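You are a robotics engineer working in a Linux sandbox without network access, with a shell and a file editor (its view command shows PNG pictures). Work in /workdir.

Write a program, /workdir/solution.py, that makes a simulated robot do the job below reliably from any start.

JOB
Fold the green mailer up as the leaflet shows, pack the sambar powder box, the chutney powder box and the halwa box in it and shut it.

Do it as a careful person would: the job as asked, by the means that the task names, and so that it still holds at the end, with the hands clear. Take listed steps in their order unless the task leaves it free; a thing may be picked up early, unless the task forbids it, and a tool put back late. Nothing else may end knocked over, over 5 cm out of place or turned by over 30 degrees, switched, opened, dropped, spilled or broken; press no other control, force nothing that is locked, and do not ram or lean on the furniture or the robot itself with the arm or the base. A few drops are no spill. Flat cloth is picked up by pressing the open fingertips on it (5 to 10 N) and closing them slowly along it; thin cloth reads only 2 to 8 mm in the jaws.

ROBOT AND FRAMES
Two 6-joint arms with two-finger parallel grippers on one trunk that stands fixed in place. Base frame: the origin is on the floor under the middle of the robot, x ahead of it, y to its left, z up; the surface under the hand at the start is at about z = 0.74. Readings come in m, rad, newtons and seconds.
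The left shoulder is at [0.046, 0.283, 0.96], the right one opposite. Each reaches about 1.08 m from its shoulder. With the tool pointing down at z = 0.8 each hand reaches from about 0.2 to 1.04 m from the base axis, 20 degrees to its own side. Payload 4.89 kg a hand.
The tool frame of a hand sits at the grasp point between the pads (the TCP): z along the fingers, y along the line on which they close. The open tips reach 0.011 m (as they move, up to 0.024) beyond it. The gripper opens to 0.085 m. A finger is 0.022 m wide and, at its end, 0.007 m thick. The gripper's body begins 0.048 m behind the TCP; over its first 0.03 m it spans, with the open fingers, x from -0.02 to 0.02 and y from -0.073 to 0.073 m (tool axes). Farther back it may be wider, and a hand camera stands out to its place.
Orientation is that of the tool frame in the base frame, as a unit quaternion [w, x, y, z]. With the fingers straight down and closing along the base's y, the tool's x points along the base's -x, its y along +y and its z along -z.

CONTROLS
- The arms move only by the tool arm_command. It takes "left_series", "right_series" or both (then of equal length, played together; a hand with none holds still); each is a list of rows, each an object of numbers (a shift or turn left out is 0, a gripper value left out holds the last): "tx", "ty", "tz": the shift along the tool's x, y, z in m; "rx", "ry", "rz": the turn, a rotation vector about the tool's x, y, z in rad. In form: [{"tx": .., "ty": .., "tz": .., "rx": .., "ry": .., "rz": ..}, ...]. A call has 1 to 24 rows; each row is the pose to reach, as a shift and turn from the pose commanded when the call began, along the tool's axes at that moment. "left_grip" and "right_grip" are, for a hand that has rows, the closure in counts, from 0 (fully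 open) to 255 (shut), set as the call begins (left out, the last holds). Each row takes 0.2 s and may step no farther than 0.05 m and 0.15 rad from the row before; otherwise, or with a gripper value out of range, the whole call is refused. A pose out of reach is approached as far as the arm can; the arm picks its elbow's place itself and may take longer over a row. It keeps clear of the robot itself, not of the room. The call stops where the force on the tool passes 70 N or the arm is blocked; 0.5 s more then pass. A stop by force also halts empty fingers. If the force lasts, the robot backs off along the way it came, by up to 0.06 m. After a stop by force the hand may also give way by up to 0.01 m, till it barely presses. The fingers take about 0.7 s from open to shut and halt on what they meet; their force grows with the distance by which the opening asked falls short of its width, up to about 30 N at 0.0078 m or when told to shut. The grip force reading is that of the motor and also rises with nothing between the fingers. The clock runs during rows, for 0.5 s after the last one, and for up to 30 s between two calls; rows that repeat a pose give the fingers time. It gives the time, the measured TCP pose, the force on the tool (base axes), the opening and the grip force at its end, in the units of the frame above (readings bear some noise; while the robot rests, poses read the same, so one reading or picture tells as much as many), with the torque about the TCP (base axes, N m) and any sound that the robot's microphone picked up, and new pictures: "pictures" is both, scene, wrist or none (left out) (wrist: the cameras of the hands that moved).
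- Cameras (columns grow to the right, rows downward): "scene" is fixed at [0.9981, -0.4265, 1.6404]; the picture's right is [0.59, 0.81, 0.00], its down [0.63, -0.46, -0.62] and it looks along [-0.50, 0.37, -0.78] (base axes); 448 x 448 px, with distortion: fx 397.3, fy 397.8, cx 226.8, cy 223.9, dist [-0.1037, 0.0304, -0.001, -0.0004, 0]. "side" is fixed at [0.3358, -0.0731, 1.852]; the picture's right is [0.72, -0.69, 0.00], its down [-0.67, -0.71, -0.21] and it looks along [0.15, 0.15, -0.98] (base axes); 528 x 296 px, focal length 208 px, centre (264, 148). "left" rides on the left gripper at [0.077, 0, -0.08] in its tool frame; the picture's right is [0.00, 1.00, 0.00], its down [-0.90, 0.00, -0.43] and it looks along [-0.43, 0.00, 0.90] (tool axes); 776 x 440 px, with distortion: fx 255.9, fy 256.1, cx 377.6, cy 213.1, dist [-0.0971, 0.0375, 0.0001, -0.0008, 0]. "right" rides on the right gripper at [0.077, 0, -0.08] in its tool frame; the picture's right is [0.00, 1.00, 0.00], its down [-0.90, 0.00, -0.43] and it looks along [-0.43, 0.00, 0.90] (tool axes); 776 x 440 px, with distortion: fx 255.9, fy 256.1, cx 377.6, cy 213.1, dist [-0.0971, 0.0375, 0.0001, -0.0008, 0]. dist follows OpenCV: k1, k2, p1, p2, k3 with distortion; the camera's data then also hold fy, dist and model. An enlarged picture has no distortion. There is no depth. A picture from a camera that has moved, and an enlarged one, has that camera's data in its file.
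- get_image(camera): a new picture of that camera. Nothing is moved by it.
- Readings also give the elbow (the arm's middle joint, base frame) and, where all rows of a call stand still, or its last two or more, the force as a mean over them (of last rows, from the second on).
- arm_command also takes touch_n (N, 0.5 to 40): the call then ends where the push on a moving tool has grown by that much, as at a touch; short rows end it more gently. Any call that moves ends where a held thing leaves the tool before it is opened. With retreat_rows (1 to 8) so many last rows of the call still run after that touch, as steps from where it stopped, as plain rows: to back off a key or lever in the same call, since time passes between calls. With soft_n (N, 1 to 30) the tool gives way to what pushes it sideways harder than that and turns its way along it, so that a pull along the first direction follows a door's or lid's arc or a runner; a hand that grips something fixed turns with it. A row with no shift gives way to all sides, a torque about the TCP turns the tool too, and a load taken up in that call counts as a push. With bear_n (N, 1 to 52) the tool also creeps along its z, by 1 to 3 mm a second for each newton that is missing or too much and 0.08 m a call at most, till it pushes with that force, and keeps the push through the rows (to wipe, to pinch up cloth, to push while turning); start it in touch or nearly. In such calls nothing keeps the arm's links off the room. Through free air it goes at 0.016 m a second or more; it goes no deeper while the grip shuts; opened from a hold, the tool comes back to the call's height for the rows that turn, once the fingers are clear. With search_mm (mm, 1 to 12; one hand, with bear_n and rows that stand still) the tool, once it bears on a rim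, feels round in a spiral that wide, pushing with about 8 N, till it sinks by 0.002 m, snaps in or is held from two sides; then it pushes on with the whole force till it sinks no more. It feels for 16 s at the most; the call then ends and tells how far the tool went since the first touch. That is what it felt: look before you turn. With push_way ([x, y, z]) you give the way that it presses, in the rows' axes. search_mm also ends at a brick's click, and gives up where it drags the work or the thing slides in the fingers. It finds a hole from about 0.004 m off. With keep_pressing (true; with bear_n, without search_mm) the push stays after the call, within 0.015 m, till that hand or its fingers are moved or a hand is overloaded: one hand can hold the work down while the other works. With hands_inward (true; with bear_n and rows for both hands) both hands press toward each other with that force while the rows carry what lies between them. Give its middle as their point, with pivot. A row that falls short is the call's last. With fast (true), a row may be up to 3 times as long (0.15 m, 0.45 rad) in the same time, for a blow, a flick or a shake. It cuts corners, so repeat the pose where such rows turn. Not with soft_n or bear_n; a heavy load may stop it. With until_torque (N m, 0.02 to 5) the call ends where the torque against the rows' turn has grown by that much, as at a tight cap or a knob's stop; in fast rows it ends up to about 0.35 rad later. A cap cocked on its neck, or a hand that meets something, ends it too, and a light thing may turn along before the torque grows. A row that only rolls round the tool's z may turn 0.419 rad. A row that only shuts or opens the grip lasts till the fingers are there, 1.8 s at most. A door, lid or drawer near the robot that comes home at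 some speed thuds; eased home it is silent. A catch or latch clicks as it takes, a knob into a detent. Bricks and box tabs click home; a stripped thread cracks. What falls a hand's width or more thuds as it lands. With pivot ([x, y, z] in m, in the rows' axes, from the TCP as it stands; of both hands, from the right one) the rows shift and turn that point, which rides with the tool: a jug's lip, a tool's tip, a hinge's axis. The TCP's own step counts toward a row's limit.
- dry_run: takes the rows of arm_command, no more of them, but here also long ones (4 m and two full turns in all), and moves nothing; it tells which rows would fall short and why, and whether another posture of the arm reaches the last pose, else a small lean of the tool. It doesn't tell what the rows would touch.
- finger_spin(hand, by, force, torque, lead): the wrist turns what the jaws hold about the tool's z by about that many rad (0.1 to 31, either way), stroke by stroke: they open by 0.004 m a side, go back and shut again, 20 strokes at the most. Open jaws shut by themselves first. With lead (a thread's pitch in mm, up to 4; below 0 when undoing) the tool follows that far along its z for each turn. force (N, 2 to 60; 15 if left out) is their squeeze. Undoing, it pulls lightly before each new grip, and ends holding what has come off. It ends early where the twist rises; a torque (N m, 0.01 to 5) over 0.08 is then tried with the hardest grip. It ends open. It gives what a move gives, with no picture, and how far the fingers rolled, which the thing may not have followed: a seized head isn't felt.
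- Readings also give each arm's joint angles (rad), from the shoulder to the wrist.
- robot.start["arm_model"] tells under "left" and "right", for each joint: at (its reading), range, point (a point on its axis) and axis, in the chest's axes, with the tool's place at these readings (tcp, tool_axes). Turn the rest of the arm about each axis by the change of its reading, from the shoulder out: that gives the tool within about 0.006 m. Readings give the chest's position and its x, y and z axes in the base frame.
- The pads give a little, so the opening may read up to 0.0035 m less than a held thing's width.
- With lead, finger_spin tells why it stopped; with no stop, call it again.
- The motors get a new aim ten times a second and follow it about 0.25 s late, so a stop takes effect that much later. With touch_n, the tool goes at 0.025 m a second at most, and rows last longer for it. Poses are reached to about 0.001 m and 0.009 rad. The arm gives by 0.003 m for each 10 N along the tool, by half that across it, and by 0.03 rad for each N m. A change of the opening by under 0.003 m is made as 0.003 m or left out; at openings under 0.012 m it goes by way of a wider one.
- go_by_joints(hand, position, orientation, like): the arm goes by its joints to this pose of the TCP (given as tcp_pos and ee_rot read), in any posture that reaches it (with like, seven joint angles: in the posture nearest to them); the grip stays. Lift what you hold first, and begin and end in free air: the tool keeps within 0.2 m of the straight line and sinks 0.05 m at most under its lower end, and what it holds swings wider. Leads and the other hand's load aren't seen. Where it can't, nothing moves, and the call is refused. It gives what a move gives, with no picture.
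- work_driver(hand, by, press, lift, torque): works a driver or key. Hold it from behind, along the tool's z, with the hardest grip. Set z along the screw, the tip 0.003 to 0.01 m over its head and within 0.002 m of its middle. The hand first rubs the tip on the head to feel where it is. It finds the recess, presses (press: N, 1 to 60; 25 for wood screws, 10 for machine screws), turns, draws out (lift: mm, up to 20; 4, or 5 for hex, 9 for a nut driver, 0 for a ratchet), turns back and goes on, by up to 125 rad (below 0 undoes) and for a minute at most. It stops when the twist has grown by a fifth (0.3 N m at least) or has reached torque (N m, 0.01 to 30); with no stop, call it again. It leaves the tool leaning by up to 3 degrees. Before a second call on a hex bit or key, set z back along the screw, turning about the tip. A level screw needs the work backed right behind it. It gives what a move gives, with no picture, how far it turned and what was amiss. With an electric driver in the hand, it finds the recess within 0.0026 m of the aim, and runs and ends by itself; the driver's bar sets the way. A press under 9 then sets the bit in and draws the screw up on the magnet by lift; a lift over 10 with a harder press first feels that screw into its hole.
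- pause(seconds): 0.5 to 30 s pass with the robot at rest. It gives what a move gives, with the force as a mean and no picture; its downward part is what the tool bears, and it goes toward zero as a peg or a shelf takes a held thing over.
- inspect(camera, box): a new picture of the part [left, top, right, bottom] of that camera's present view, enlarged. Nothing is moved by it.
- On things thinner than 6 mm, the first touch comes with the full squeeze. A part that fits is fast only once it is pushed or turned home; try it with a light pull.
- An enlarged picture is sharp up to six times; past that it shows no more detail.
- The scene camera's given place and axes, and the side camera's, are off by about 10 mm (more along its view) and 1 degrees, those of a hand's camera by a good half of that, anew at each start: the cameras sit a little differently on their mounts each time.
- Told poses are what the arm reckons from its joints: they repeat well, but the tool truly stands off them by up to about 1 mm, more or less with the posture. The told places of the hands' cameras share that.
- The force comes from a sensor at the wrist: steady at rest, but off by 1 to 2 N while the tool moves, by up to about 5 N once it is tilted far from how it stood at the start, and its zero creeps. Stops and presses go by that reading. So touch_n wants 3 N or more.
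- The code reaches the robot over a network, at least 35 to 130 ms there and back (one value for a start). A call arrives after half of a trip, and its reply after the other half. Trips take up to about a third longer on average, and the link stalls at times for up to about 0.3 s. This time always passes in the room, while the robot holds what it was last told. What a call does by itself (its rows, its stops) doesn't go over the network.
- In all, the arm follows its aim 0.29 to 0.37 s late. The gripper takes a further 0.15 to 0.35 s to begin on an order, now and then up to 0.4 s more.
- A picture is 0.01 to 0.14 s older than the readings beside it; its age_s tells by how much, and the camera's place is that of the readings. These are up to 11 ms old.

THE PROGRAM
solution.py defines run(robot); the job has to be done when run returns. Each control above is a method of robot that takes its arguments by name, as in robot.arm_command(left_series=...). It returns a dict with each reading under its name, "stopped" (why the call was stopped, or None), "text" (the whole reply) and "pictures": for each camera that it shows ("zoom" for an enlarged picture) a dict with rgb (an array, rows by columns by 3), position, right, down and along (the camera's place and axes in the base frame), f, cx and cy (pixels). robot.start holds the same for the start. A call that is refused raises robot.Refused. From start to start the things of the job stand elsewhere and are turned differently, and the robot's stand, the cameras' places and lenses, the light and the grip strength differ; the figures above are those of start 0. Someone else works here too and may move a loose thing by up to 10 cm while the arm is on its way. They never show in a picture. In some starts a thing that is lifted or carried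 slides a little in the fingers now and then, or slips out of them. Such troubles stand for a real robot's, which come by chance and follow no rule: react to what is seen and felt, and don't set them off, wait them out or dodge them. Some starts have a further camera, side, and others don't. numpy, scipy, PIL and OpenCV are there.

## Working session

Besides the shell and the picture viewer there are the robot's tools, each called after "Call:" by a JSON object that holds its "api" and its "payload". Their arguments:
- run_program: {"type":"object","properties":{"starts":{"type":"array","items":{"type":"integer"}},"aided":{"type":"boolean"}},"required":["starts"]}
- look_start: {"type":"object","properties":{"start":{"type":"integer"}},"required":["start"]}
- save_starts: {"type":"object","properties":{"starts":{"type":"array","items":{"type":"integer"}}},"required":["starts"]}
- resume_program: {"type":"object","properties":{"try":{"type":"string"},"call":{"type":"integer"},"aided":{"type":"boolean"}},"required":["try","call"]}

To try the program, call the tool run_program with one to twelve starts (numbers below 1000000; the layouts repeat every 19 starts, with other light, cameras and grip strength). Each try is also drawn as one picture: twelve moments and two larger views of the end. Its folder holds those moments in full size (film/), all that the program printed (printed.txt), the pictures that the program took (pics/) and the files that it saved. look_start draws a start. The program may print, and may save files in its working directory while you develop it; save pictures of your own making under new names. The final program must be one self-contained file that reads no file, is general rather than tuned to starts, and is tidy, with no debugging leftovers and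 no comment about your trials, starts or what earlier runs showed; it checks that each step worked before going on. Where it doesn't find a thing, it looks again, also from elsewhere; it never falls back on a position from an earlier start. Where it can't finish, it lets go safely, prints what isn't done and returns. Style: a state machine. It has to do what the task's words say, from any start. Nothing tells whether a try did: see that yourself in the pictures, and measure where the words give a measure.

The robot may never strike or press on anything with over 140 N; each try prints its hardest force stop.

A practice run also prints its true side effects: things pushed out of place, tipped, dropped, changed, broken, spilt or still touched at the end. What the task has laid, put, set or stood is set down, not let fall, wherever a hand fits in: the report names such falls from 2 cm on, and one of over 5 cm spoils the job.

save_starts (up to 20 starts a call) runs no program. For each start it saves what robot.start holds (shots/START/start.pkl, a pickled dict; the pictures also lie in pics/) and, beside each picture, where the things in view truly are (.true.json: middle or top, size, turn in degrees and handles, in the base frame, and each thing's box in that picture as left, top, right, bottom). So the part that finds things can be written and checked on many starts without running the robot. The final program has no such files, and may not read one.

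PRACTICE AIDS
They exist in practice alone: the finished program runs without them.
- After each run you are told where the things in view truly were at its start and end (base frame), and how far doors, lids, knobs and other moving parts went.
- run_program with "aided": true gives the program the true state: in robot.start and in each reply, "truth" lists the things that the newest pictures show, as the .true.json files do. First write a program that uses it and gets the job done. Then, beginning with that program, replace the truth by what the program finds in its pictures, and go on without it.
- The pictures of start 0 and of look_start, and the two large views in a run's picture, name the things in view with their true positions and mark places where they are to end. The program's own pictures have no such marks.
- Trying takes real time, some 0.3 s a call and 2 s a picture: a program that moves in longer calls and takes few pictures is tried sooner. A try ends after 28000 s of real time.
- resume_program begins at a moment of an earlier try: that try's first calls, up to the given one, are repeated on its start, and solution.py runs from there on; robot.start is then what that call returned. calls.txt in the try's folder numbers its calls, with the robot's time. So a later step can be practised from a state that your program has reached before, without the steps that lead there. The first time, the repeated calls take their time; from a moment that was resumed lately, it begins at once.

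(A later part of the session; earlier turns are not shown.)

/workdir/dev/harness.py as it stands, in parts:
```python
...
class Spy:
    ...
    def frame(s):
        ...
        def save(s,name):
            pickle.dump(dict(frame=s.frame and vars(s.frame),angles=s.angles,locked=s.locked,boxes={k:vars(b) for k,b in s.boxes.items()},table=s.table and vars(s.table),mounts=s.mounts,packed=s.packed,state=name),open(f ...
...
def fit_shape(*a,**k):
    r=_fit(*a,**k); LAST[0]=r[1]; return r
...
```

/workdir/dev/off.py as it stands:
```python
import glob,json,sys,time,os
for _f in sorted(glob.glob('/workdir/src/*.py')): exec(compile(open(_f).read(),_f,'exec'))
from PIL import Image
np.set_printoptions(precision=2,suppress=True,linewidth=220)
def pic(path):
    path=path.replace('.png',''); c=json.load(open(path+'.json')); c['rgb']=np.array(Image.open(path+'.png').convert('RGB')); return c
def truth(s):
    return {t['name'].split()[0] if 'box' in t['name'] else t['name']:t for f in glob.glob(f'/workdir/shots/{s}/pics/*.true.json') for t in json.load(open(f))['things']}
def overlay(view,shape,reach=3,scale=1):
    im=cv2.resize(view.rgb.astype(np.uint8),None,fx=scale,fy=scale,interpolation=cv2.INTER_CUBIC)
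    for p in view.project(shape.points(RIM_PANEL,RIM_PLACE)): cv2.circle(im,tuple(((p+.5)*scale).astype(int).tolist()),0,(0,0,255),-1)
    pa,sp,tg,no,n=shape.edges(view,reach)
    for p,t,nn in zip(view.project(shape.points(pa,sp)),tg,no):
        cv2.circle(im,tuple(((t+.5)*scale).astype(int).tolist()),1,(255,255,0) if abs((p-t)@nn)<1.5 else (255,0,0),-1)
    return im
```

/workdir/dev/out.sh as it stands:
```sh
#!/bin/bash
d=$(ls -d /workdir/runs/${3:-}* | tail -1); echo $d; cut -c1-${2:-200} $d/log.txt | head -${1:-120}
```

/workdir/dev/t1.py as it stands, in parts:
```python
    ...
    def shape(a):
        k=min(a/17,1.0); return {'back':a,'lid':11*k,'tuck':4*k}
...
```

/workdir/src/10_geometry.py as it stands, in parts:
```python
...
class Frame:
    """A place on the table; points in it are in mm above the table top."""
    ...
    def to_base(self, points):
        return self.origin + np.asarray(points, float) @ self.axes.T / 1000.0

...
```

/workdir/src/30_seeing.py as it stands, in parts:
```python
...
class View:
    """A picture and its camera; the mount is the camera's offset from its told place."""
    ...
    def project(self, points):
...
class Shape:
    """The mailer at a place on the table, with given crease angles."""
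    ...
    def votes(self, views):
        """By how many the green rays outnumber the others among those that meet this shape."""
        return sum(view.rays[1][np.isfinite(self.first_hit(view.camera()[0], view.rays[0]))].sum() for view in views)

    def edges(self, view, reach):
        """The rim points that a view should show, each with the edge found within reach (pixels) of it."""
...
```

```bash
cd /workdir && dev/out.sh 200 190
```

```text
/workdir/runs/043_start18
== front at call 113, 219 s
[120] look1  q0.98 0.493 -0.006 -86 err[-0.3  1. ] -0.1 
[122] edge found 1.0 felt 15.2 lead 5.4 level 0.1 | L[  0.  -15.2   1.9] R[ 0.3  3.8 31.7] | d[-0.1  1. ] -0.4 t0 | 
[123] prised | L[ -3.9 -13.4  13.7] R[ 0.4  5.6 30.9] | d[-0.2  1.4] -0.6 t0 | front=60
[127] look1  q0.95 0.494 -0.007 -87 err[-0.9  1.1] -0.2 front=24(27)
[129] swung | L[-0.1 -4.7 -0.7] R[ 0.3  4.3 32.1] | d[-0.1 -0.1] -0.0 t0 | front=109
[131] overbent | L[ 0.  -7.5  5.1] R[ 0.5  4.8 31.6] | d[ 0.  -0.1] -0.0 t0 | front=146 LFE=-26 RFE=-26
[138] look2  q0.59 0.495 -0.006 -87 err[-0.5 -0. ] 0.1 front=125(85)
== back at call 138, 275 s
[141] pinched 2.8 | L[ 0.   0.3 -0.4] R[-0.5  0.1 -0.7] | d[-0.2  0.5] -0.3 t0 | front=90 LFE=-11 RFE=-11
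[148] look2  q0.87 0.465 -0.000 -90 err[-1.   0.3] 0.1 front=90(85)
[155] look1  q0.97 0.466 -0.001 -90 err[-1.   0.4] 0.1 front=85
[158] edge found -0.0 felt 16.3 lead 5.1 level 1.6 | L[ 0.1 -3.3 33.3] R[-0.2 16.3 -0.1] | d[-0.8 -0.6] -0.3 t0 | front=85 tuck=2
[159] prised | L[-0.3 -3.1 33. ] R[0.1 8.7 5.2] | d[-0.8 -0.8] -0.3 t0 | front=85 tuck=55
[165] look2  q0.97 0.465 0.000 -91 err[-0.9  0.5] 0.0 front=85 tuck=25?
[172] look1  q0.97 0.465 -0.000 -91 err[-1.2  0.8] 0.0 front=85 tuck=24?
[174] swung | L[-1.4 -2.1 28.6] R[-0.   0.9 -0.5] | d[ 0.1 -0.4] -0.1 t0 | back=99 front=85 LFE=-11 lid=15 tuck=32
[177] overbent | L[-1.3 -2.4 29. ] R[0.4 5.5 5.9] | d[ 0.3 -1.3] -0.4 t0 | back=146 front=85 LBE=-22 LFE=-11 lid=6 RBE=-22 tuck=24
[185] look2  q0.77 0.463 -0.000 -91 err[-1.5  1.2] -0.0 back=83? lid=8(6) front=85? tuck=24
== ears at call 185, 368 s
[188] pinched 2.8 | L[ 0.   0.  -0.3] R[-0.1  0.2 -0.7] | d[0.  0.5] 0.0 t0 | back=83 front=90 LFE=-11 lid=6 RFE=-11 tuck=24
[191] look1  q0.57 0.469 -0.000 -91 err[-1.2 -4. ] 0.3 back=85(83) lid=4(6) front=90 tuck=24
[202] look1  q0.76 0.465 -0.000 -91 err[-1.1  0.6] 0.2 back=76 lid=7 front=88(90) tuck=25? RBE=88 RFE=90
[208] look2  q0.84 0.464 0.000 -91 err[-1.   0.7] 0.2 back=76? lid=7 front=85? tuck=24 RBE=88 RFE=89
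[211] pinched 2.8 | L[ 0.6 -0.6 -0.3] R[ 0.4 -0.2 -0.3] | d[0.2 0. ] 0.1 t0 | back=77 front=90 LFE=-11 lid=6 tuck=24
[214] look1  q0.79 0.465 -0.000 -90 err[-1. -0.] -0.2 back=77 lid=5 front=90 tuck=24 RBE=86(88) RFE=90
[225] look1  q0.92 0.465 -0.001 -90 err[-1.4  0.2] -0.3 back=77 lid=4(6) front=88(90) tuck=26? RBE=85(88) RFE=90 LBE=88 LFE=88
[231] look2  q0.87 0.464 -0.001 -91 err[-0.7  0.6] 0.0 back=76? lid=6 front=85? tuck=25 RBE=88 RFE=90 LBE=88 LFE=89
== sides at call 231, 475 s
[234] pinched 2.8 | L[-0.   0.4 -0.5] R[-0.   0.4 -0.5] | d[-0.7  0.4] 0.2 t0 | back=76 front=90 lid=5
[237] look1  q0.76 0.465 0.000 -91 err[-0.9  0.4] 0.2 back=76 lid=6 front=87(90) tuck=25? RBE=88 RFE=89 LBE=89 LFE=89
[240] squared | L[-0.3 -0.  -1.2] R[-0.5  0.6 -3. ] | d[0.4 0.2] 0.1 t0 | back=85 front=89
[246] upright | L[-1.  -0.  -0.2] R[0.6 0.3 0. ] | d[-0.9  1.3] 0.5 t0 | back=83 front=89 RI=6 RO=90 RT=6
[247] wiped | L[-0.1 -0.  -1.2] R[-1.1 -0.   2. ] | d[-0.8  1.2] 0.6 t0 | back=83 front=90 RI=71 RO=90 RT=69
[250] gap 19.2 | L[0.6 0.1 0.4] R[-0.7  0.1 -0.1] | d[0.  0.9] 0.3 t0 | back=83 front=90 RI=99 RO=89 RT=66
[251] gap 9.6 | L[-0.3  0.2  5.9] R[-0.2 -0.  -7.2] | d[0.5 0.8] 0.3 t3 | back=83 front=91 RI=114 RO=90 RT=66
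[253] gap 9.3 | L[ 1.1  1.2 -2.7] R[-1.3 -0.6 22.4] | d[-0.3  0.8] 0.2 t0 | back=83 front=90 RI=116 RO=90 RT=64
[254] pressed, gap 9.3 z 12.1 | L[ 1.4  1.7 -3.3] R[ 0.3 -1.1 41.6] | d[-0.2  0.8] 0.3 t0 | back=83 front=90 RI=112 RO=90 RT=68
[256] gap 19.2 | L[-0.5 -1.1 -0.3] R[-0.2  1.4 -0.6] | d[0.5 0.2] -0.1 t1 | back=83 front=90 RI=108 RO=89 RT=58
[257] gap 9.3 | L[-2.7 -1.   7.4] R[ 1.7  1.3 -8.4] | d[0.5 0.8] -0.0 t3 | back=83 front=91 RI=119 RO=90 RT=61
[259] gap 9.3 | L[ 1.5  1.2 -2.7] R[-2.6 -0.3 19.5] | d[-0.3  0.8] 0.2 t0 | back=83 front=90 RI=112 RO=90 RT=68
  ~~ call 260 heard: click, click
[260] pressed, gap 9.3 z 8.9 | L[ 2.   1.6 -3.8] R[-1.7 -1.9 39.9] | d[-0.3  0.7] 0.3 t0 | back=83 front=90 RI=100 RO=90 RT=80
[262] rolled | L[ 0.  -0.2 -0.5] R[-1.1  1.2  0.7] | d[-0.4  0.6] 0.4 t1 | front=90 lid=5 RI=97 RO=90 RT=82
[268] look2  q0.85 0.466 0.000 -90 err[-1.1  0.5] -0.1 back=87? lid=7 front=88? tuck=25 RBE=84(90) RFE=84(90) LBE=88 LFE=88 RO=89 RT=87(82) RI=94(97)
== sides at call 268, 543 s
[271] pinched 2.8 | L[ 1.  -0.3  0. ] R[ 0.2 -0.2  0.1] | d[ 0.1 -0.9] -0.0 t0 | back=88 front=90 lid=5 RI=97 RO=90 RT=82 tuck=24
[274] look1  q0.89 0.465 0.000 -90 err[-1.2  0.6] -0.3 back=88 lid=5 front=88(90) tuck=24 LBE=88? LFE=88
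[280] upright | L[-0.8  0.4 -0.5] R[ 1.   0.2 -1.1] | d[-0.  -1.1] 0.1 t0 | front=90 LI=6 LO=90 LT=6 RI=97 RO=90 RT=82
[281] wiped | L[0.9 0.  2.4] R[-0.5  0.5 -0.6] | d[-0.1 -0.3] -0.1 t0 | front=90 LI=36 LO=90 LT=100 RI=97 RO=90 RT=82
[283] gap 21.1 | L[1.2 0.  0.2] R[-1.2  0.4  0.3] | d[-1.  -0.7] 0.2 t1 | front=90 LI=63 LO=89 LT=98 RI=97 RO=90 RT=82
[284] gap 10.5 | L[-1.2  0.2 -5.8] R[1.  0.5 3.6] | d[-0.5 -0.4] 0.0 t3 | front=91 LI=109 LO=90 LT=70 RI=97 RO=90 RT=82
[286] gap 9.6 | L[-0.2 -1.5 14.8] R[-0.5  0.8 -1.7] | d[-0.  -0.8] 0.2 t0 | front=90 LI=103 LO=90 LT=77 RI=97 RO=90 RT=82
  ~~ call 287 heard: click, click
[287] pressed, gap 9.6 z 8.6 | L[-1.6 -1.5 39.4] R[-0.5  0.6 -1.8] | d[ 0.1 -1. ] 0.0 t0 | front=90 LI=90 LO=90 LT=91 RI=97 RO=90 RT=82
[289] rolled | L[ 1.2  0.  -0.8] R[-0.   0.1  1.8] | d[-0.2 -0.7] 0.2 t1 | front=90 LI=86 LO=90 LT=93 RI=97 RO=90 RT=82
[295] look2  q0.76 0.464 0.001 -90 err[-1.   0.6] 0.1 back=89? lid=5 front=94? tuck=24 LBE=85? LFE=86? LO=90 LT=87(93) LI=94(86)
== pack at call 295, 586 s
[298] sambar seen [ 3.4 -1.4] 0.0 contrast 0.66 | L[ 0.2  0.7 -0.5] R[-0.1  0.2 -0.9] | d[-0.2 -0.1] -0.0 t0 | front=90 lid=5 tuck=25
[302] sambar seen [0. 1.] 0.0 contrast 0.49 | L[ 0.2  0.4 -0.8] R[ 0.   0.2 -0.8] | d[-0. -0.] 0.0 t0 | lid=5 tuck=25
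[303] gripped 52.1 | L[ 0.2 -0.1 -0.7] R[ 0.   0.1 -1. ] | d[-0. -0.] 0.0 t0 | lid=5 tuck=25
[306] sambar seen [ 3.  -1.6] 0.0 contrast 0.36 | L[ 0.2 -0.  -1.6] R[-0.2  0.1 -0.8] | d[-0.1 -0.2] -0.3 t0 | back=89 front=90 lid=5 tuck=25
[309] down [-37.9   5.7  12.2] | L[ 0.1  0.8 -0.4] R[-0.2  0.2 -0.8] | d[-0.1  0.3] -0.2 t0 | back=89 front=90 lid=5
[316] look2  q0.76 0.464 0.001 -90 err[-1.1  1. ] -0.1 back=89? lid=5 front=95? tuck=25
== pack at call 316, 612 s
[319] chutney seen [ 3.4 -0.4] 0.0 contrast 0.65 | L[ 0.6  0.9 -0.4] R[ 0.   0.4 -0.5] | d[-0.1 -0.3] 0.2 t0 | back=89 front=90 lid=5 tuck=25
[323] chutney seen [0.4 1.4] 0.5 contrast 0.44 | L[ 0.1 -0.1 -0.5] R[-0.2  0.3 -0.5] | d[-0.1 -0.3] 0.2 t0 | back=89 front=90 lid=5 tuck=25
[324] gripped 49.9 | L[0.1 0.2 2.2] R[ 0.   0.3 -0.3] | d[-0.1 -0.3] 0.2 t0 | back=89 front=90 lid=5 tuck=25
[327] chutney seen [ 3.  -0.6] 0.0 contrast 0.47 | L[ 0.3  0.3 -1. ] R[-0.3  0.5 -0.7] | d[-0.2 -0.3] 0.1 t0 | back=89 front=90 lid=5 tuck=25
[330] down [38.4  4.6 11.6] | L[-0.1  0.8  0.6] R[-0.4  0.5 -0.6] | d[ 0.2 -0.1] 0.1 t0 | back=89 front=90 lid=5
[343] look2  q0.77 0.464 0.001 -90 err[-1.1  0.7] -0.1 back=89? lid=6 front=95? tuck=25
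== pack at call 343, 649 s
[346] halwa seen [0.6 0.1] 0.0 contrast 0.70 | L[ 0.8 -0.3 -0.1] R[-0.4  0.5  0.7] | d[-0.2  0. ] 0.1 t0 | back=89 front=90 lid=5 tuck=25
[350] halwa seen [-0.2 -1.4] 0.0 contrast 0.48 | L[ 0.8 -0.6  0.3] R[-0.3  0.3  0.5] | d[-0.2  0. ] 0.1 t0 | back=89 front=90 lid=5 tuck=25
[351] gripped 49.9 | L[ 0.7 -0.4  0.3] R[-0.4  0.7  0.2] | d[-0.2  0. ] 0.1 t0 | back=89 front=90 lid=5 tuck=25
[354] halwa seen [-1.   0.4] -0.5 contrast 0.50 | L[ 0.6 -0.4 -0.1] R[-0.5  0.3 -1.1] | d[ 0.  -0.1] 0.1 t0 | back=89 front=90 lid=5 tuck=25
[357] down [-0.4  3.6 11.5] | L[ 0.8 -0.6 -0.5] R[-0.1  0.1  1.7] | d[-0.2 -0. ] 0.1 t0 | back=89 front=90 lid=5
[374] look2  q0.76 0.464 0.000 -90 err[-1.1  0.7] -0.1 back=89? lid=5 front=95? tuck=25
== wings at call 374, 690 s
[377] pinched 2.8 | L[-0.1  0.  -0.6] R[-0.4  0.8 -0.9] | d[ 0.3 -0.4] -0.1 t0 | back=89 front=90 lid=5
[380] look1  q0.80 0.470 0.001 -90 err[-0.8 -5.9] 0.1 back=94(89) lid=1(5) front=90 tuck=25?
[383] wing over | L[-0.3  1.  -0.6] R[-0.5 -0.2 -2.2] | d[-1.1  1.3] 0.7 t0 | front=90 lid=2 RW=160
[390] look2  q0.78 0.464 0.001 -90 err[-1.  1.] -0.4 back=88? lid=5 front=93? tuck=27(25) RW=94
== wings at call 390, 723 s
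[393] pinched 2.8 | L[ 0.8 -0.4 -0.6] R[ 0.2 -0.4  0.1] | d[-0.   0.2] 0.0 t0 | back=89 front=90 lid=4 RW=95
[396] look1  q0.86 0.465 -0.000 -90 err[-1.8  0.2] -0.5 back=89 lid=4 front=90 tuck=25? RW=91(95)
[399] wing over | L[ 1.8 -3.3 -0.2] R[-0.7  1.4 -0.6] | d[0.5 0.4] -0.4 t0 | front=90 LW=165 lid=2
[406] look2  q0.78 0.464 0.000 -90 err[-1.2  0.7] -0.3 back=90? lid=2 front=93? tuck=28(25) RW=94 LW=97
== wings at call 406, 756 s
== shut at call 406, 756 s
[407] on the tuck | L[-0.5 -0.5  4.1] R[-0.2  0.4 -0.4] | d[-0.2  0.8] -0.1 t1 | back=89 front=90 LW=97 lid=3 RW=95 tuck=31
[409] tuck over | L[ 0.3 -0.8  2.7] R[-0.3  0.3 -0.7] | d[-0.2  0.3] -0.1 t0 | back=89 front=90 LW=97 lid=5 RW=95 tuck=110
[414] look2  q0.75 0.465 0.000 -90 err[-1.6  0.4] -0.2 back=88? lid=6 front=95? tuck=64 RW=95 LW=98
== shut at call 414, 777 s
[416] astride | L[ 1.3 -0.9 -0.7] R[-0.4  0.9 -1.1] | d[-0.2  0.4] 0.0 t0 | back=89 LW=97 lid=5 RW=95 tuck=64
[417] entered | L[ 1.8 -0.3  2.3] R[-0.4  0.7 -1.1] | d[-0.4  1. ] 0.0 t0 | back=91 front=90 LW=97 lid=65 RW=95 tuck=105
[419] lowered | L[ 2.6 -4.   5.5] R[-0.5  0.7 -1. ] | d[-0.4 -5.1] 0.0 t0 | front=91 LW=97 lid=78 RW=94 tuck=100
[425] look2  q0.77 0.459 0.001 -90 err[-1.5  1.2] -0.3 back=91? lid=79 front=94? tuck=98? RW=97(94) LW=99(97)
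== shut at call 425, 805 s
[428] pressed | L[ 0.2 -1.2  4.6] R[-0.3  0.1 -0.8] | d[0.2 0. ] -0.0 t0 | back=91 front=89 LW=97 lid=91 RW=94 tuck=88
[433] look2  q0.83 0.459 0.001 -90 err[-1.5  1.3] -0.2 back=90? lid=101(91) front=93? tuck=91? RW=95 LW=97
The mailer is folded, packed and shut.
```

View /workdir/runs/043_start18/film.png

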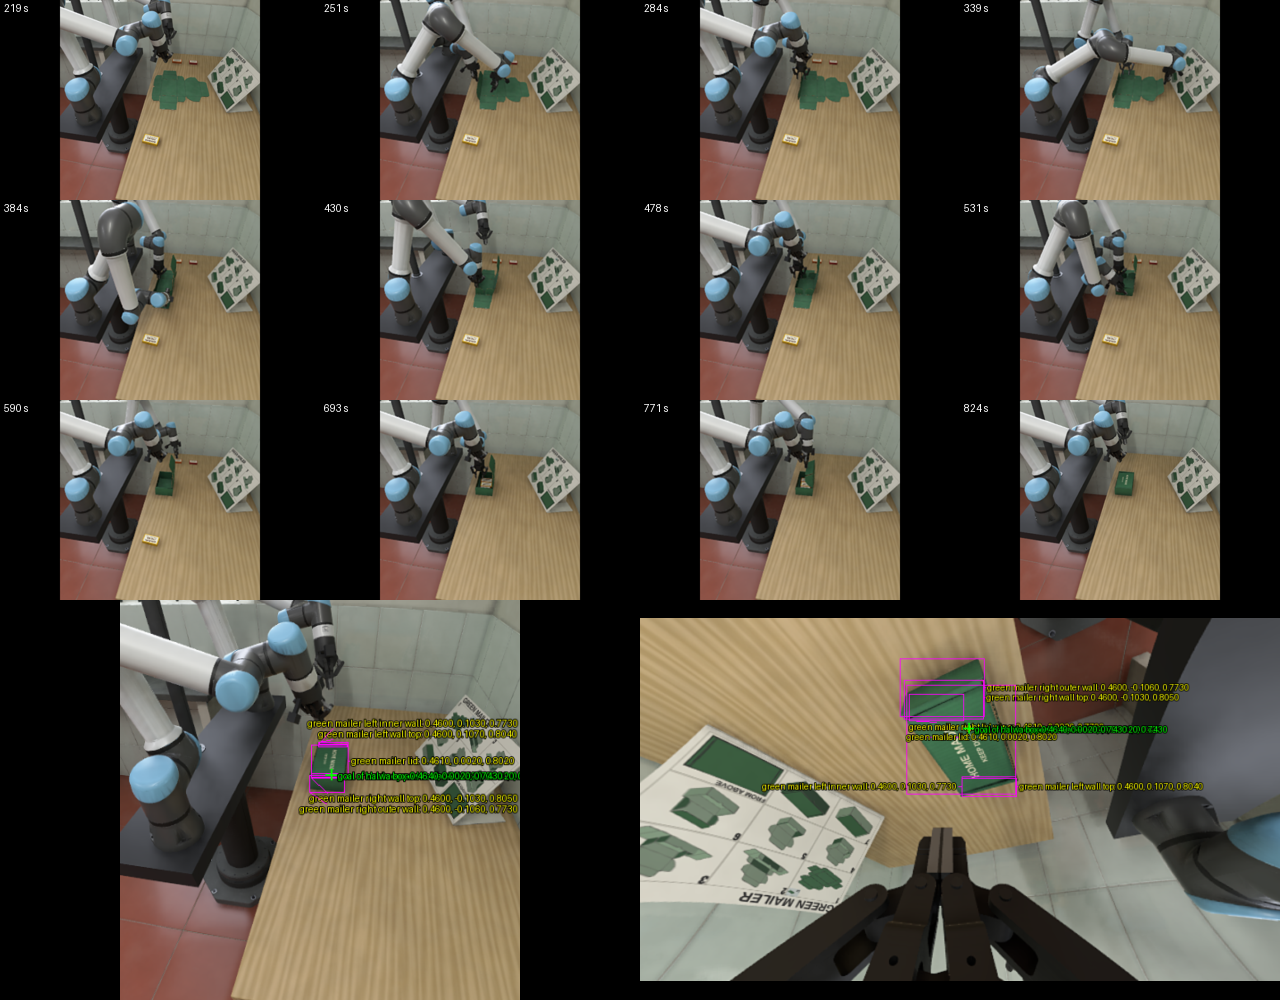

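```bash
cd /workdir && cp -r src /tmp/src_043 && cat > dev/ev.py <<'E'
exec(open('/workdir/dev/off.py').read())
import pickle
def short(n): return ''.join(w[0] for w in n.split()).upper() if ' ' in n else n
def F(v): return Frame(v['x'],v['y'],v['yaw'])
def load(path):
    d=pickle.load(open(path,'rb')); views=[View(p,d['mounts'][h].copy()) for h,p in d['pics']]
    j=Job.__new__(Job); j.frame=F(d['before'][0]); j.angles=dict(d['before'][1]); j.locked=set(d['before'][2]); j.mounts=d['mounts']
    return d,views,j
def show(items,scale=1.0,name='/tmp/a.png',cols=2):
    ims=[np.array(Image.fromarray(i).resize((int(i.shape[1]*scale),int(i.shape[0]*scale)))) for i in items]
    while len(ims)%cols: ims.append(ims[0]*0)
    Image.fromarray(np.vstack([np.hstack(ims[k:k+cols]) for k in range(0,len(ims),cols)])).save(name)
def crop(view,shape,im,scale,size=(360,260)):
    c=view.project(shape.frame.to_base((0,40,50)))*scale; w,h=size[0]*scale,size[1]*scale
    x=int(np.clip(c[0]-w/2,0,im.shape[1]-w)); y=int(np.clip(c[1]-h/2,0,im.shape[0]-h)); return im[y:y+h,x:x+w]
E
cat > /tmp/e1.py <<'E'
exec(open('/workdir/dev/ev.py').read())
ims=[]
for n in (138,433):
    d,views,j=load(f'/workdir/runs/043_start18/look{n}.pkl')
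    sh=Shape(F(d['tf']),d['ang'])
    print(j.angles, {short(k):v for k,v in d['ang'].items()})
    s,q=fit_shape(views,Shape(j.frame,j.angles),[k for k in j.angles if k not in j.locked]); print(q,s.angles)
    nm=d['unsure'][0]
    for a in np.arange(60,126,5):
        o=Shape(s.frame,{**s.angles,nm:a}); print(a,o.votes(views),[len(o.edges(v,3)[0]) for v in views],[o.edges(v,3)[-1] for v in views])
    ims+=[crop(v,sh,overlay(v,s,3,2),2) for v in views]
show(ims)
E
python /tmp/e1.py
```

```text
{'front': 86.0} {'LO': 0.0, 'RO': 0.0, 'LT': -0.2, 'RT': -0.2, 'RFE': -11.2, 'LI': 0.2, 'LFE': -11.2, 'RI': 0.2, 'LBE': 0.2, 'RBE': 0.1, 'front': 85.3, 'back': 0.0, 'lid': -0.0}
0.9407407407407408 {'front': np.float64(86.0)}
60 1813.0 [191, 194] [np.int64(257), np.int64(258)]
65 1865.0 [191, 196] [np.int64(256), np.int64(259)]
70 1916.0 [193, 194] [np.int64(258), np.int64(247)]
75 1971.0 [194, 194] [np.int64(252), np.int64(203)]
80 2016.0 [198, 191] [np.int64(220), np.int64(193)]
85 2047.0 [190, 241] [np.int64(191), np.int64(249)]
90 2032.0 [187, 235] [np.int64(224), np.int64(242)]
95 2024.0 [197, 240] [np.int64(243), np.int64(248)]
100 2024.0 [197, 257] [np.int64(243), np.int64(330)]
105 2025.0 [206, 276] [np.int64(290), np.int64(362)]
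110 2025.0 [208, 274] [np.int64(356), np.int64(359)]
115 2024.0 [208, 275] [np.int64(358), np.int64(355)]
120 2025.0 [208, 281] [np.int64(353), np.int64(352)]
125 2025.0 [207, 283] [np.int64(350), np.int64(350)]
{'back': np.float64(90.81047732617523), 'lid': np.float64(89.18952267382477), 'front': np.float64(93.61174957614377), 'tuck': 91.0, 'right back ear': 89.5, 'right front ear': 89.5, 'left back ear': 89.5, 'left front ear': 89.5, 'right outer': 89.6, 'right top': 81.0, 'right inner': 98.3, 'left outer': 89.6, 'left top': 92.1, 'left inner': 87.2, 'right wing': 94.5, 'left wing': 96.8} {'LO': 89.6, 'RO': 89.6, 'LT': 92.1, 'RT': 81.0, 'RFE': 89.5, 'LI': 87.2, 'LFE': 89.5, 'RI': 98.3, 'LBE': 89.5, 'RBE': 89.5, 'front': 89.4, 'back': 90.9, 'lid': 91.3, 'LW': 96.8, 'tuck': 88.2, 'RW': 94.5}
0.7709923664122137 {'back': np.float64(90.42679130483812), 'lid': np.float64(84.15175146568393), 'front': np.float64(95.94751630128103), 'tuck': np.float64(91.0), 'right back ear': 89.5, 'right front ear': 89.5, 'left back ear': 89.5, 'left front ear': 89.5, 'right outer': 89.6, 'right top': 81.0, 'right inner': 98.3, 'left outer': 89.6, 'left top': 92.1, 'left inner': 87.2, 'right wing': np.float64(94.6391820701964), 'left wing': np.float64(97.15099034236677)}
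60 599.0 [151, 145] [np.int64(227), np.int64(226)]
65 606.0 [153, 149] [np.int64(227), np.int64(226)]
70 620.0 [155, 154] [np.int64(210), np.int64(227)]
75 639.0 [163, 159] [np.int64(192), np.int64(212)]
80 659.0 [181, 173] [np.int64(197), np.int64(194)]
85 677.0 [230, 190] [np.int64(245), np.int64(238)]
90 678.0 [249, 174] [np.int64(270), np.int64(221)]
95 678.0 [251, 174] [np.int64(272), np.int64(221)]
100 678.0 [223, 174] [np.int64(265), np.int64(221)]
105 678.0 [219, 174] [np.int64(240), np.int64(221)]
110 678.0 [220, 175] [np.int64(242), np.int64(222)]
115 678.0 [220, 175] [np.int64(242), np.int64(223)]
120 678.0 [221, 175] [np.int64(242), np.int64(223)]
125 678.0 [221, 175] [np.int64(242), np.int64(223)]
```

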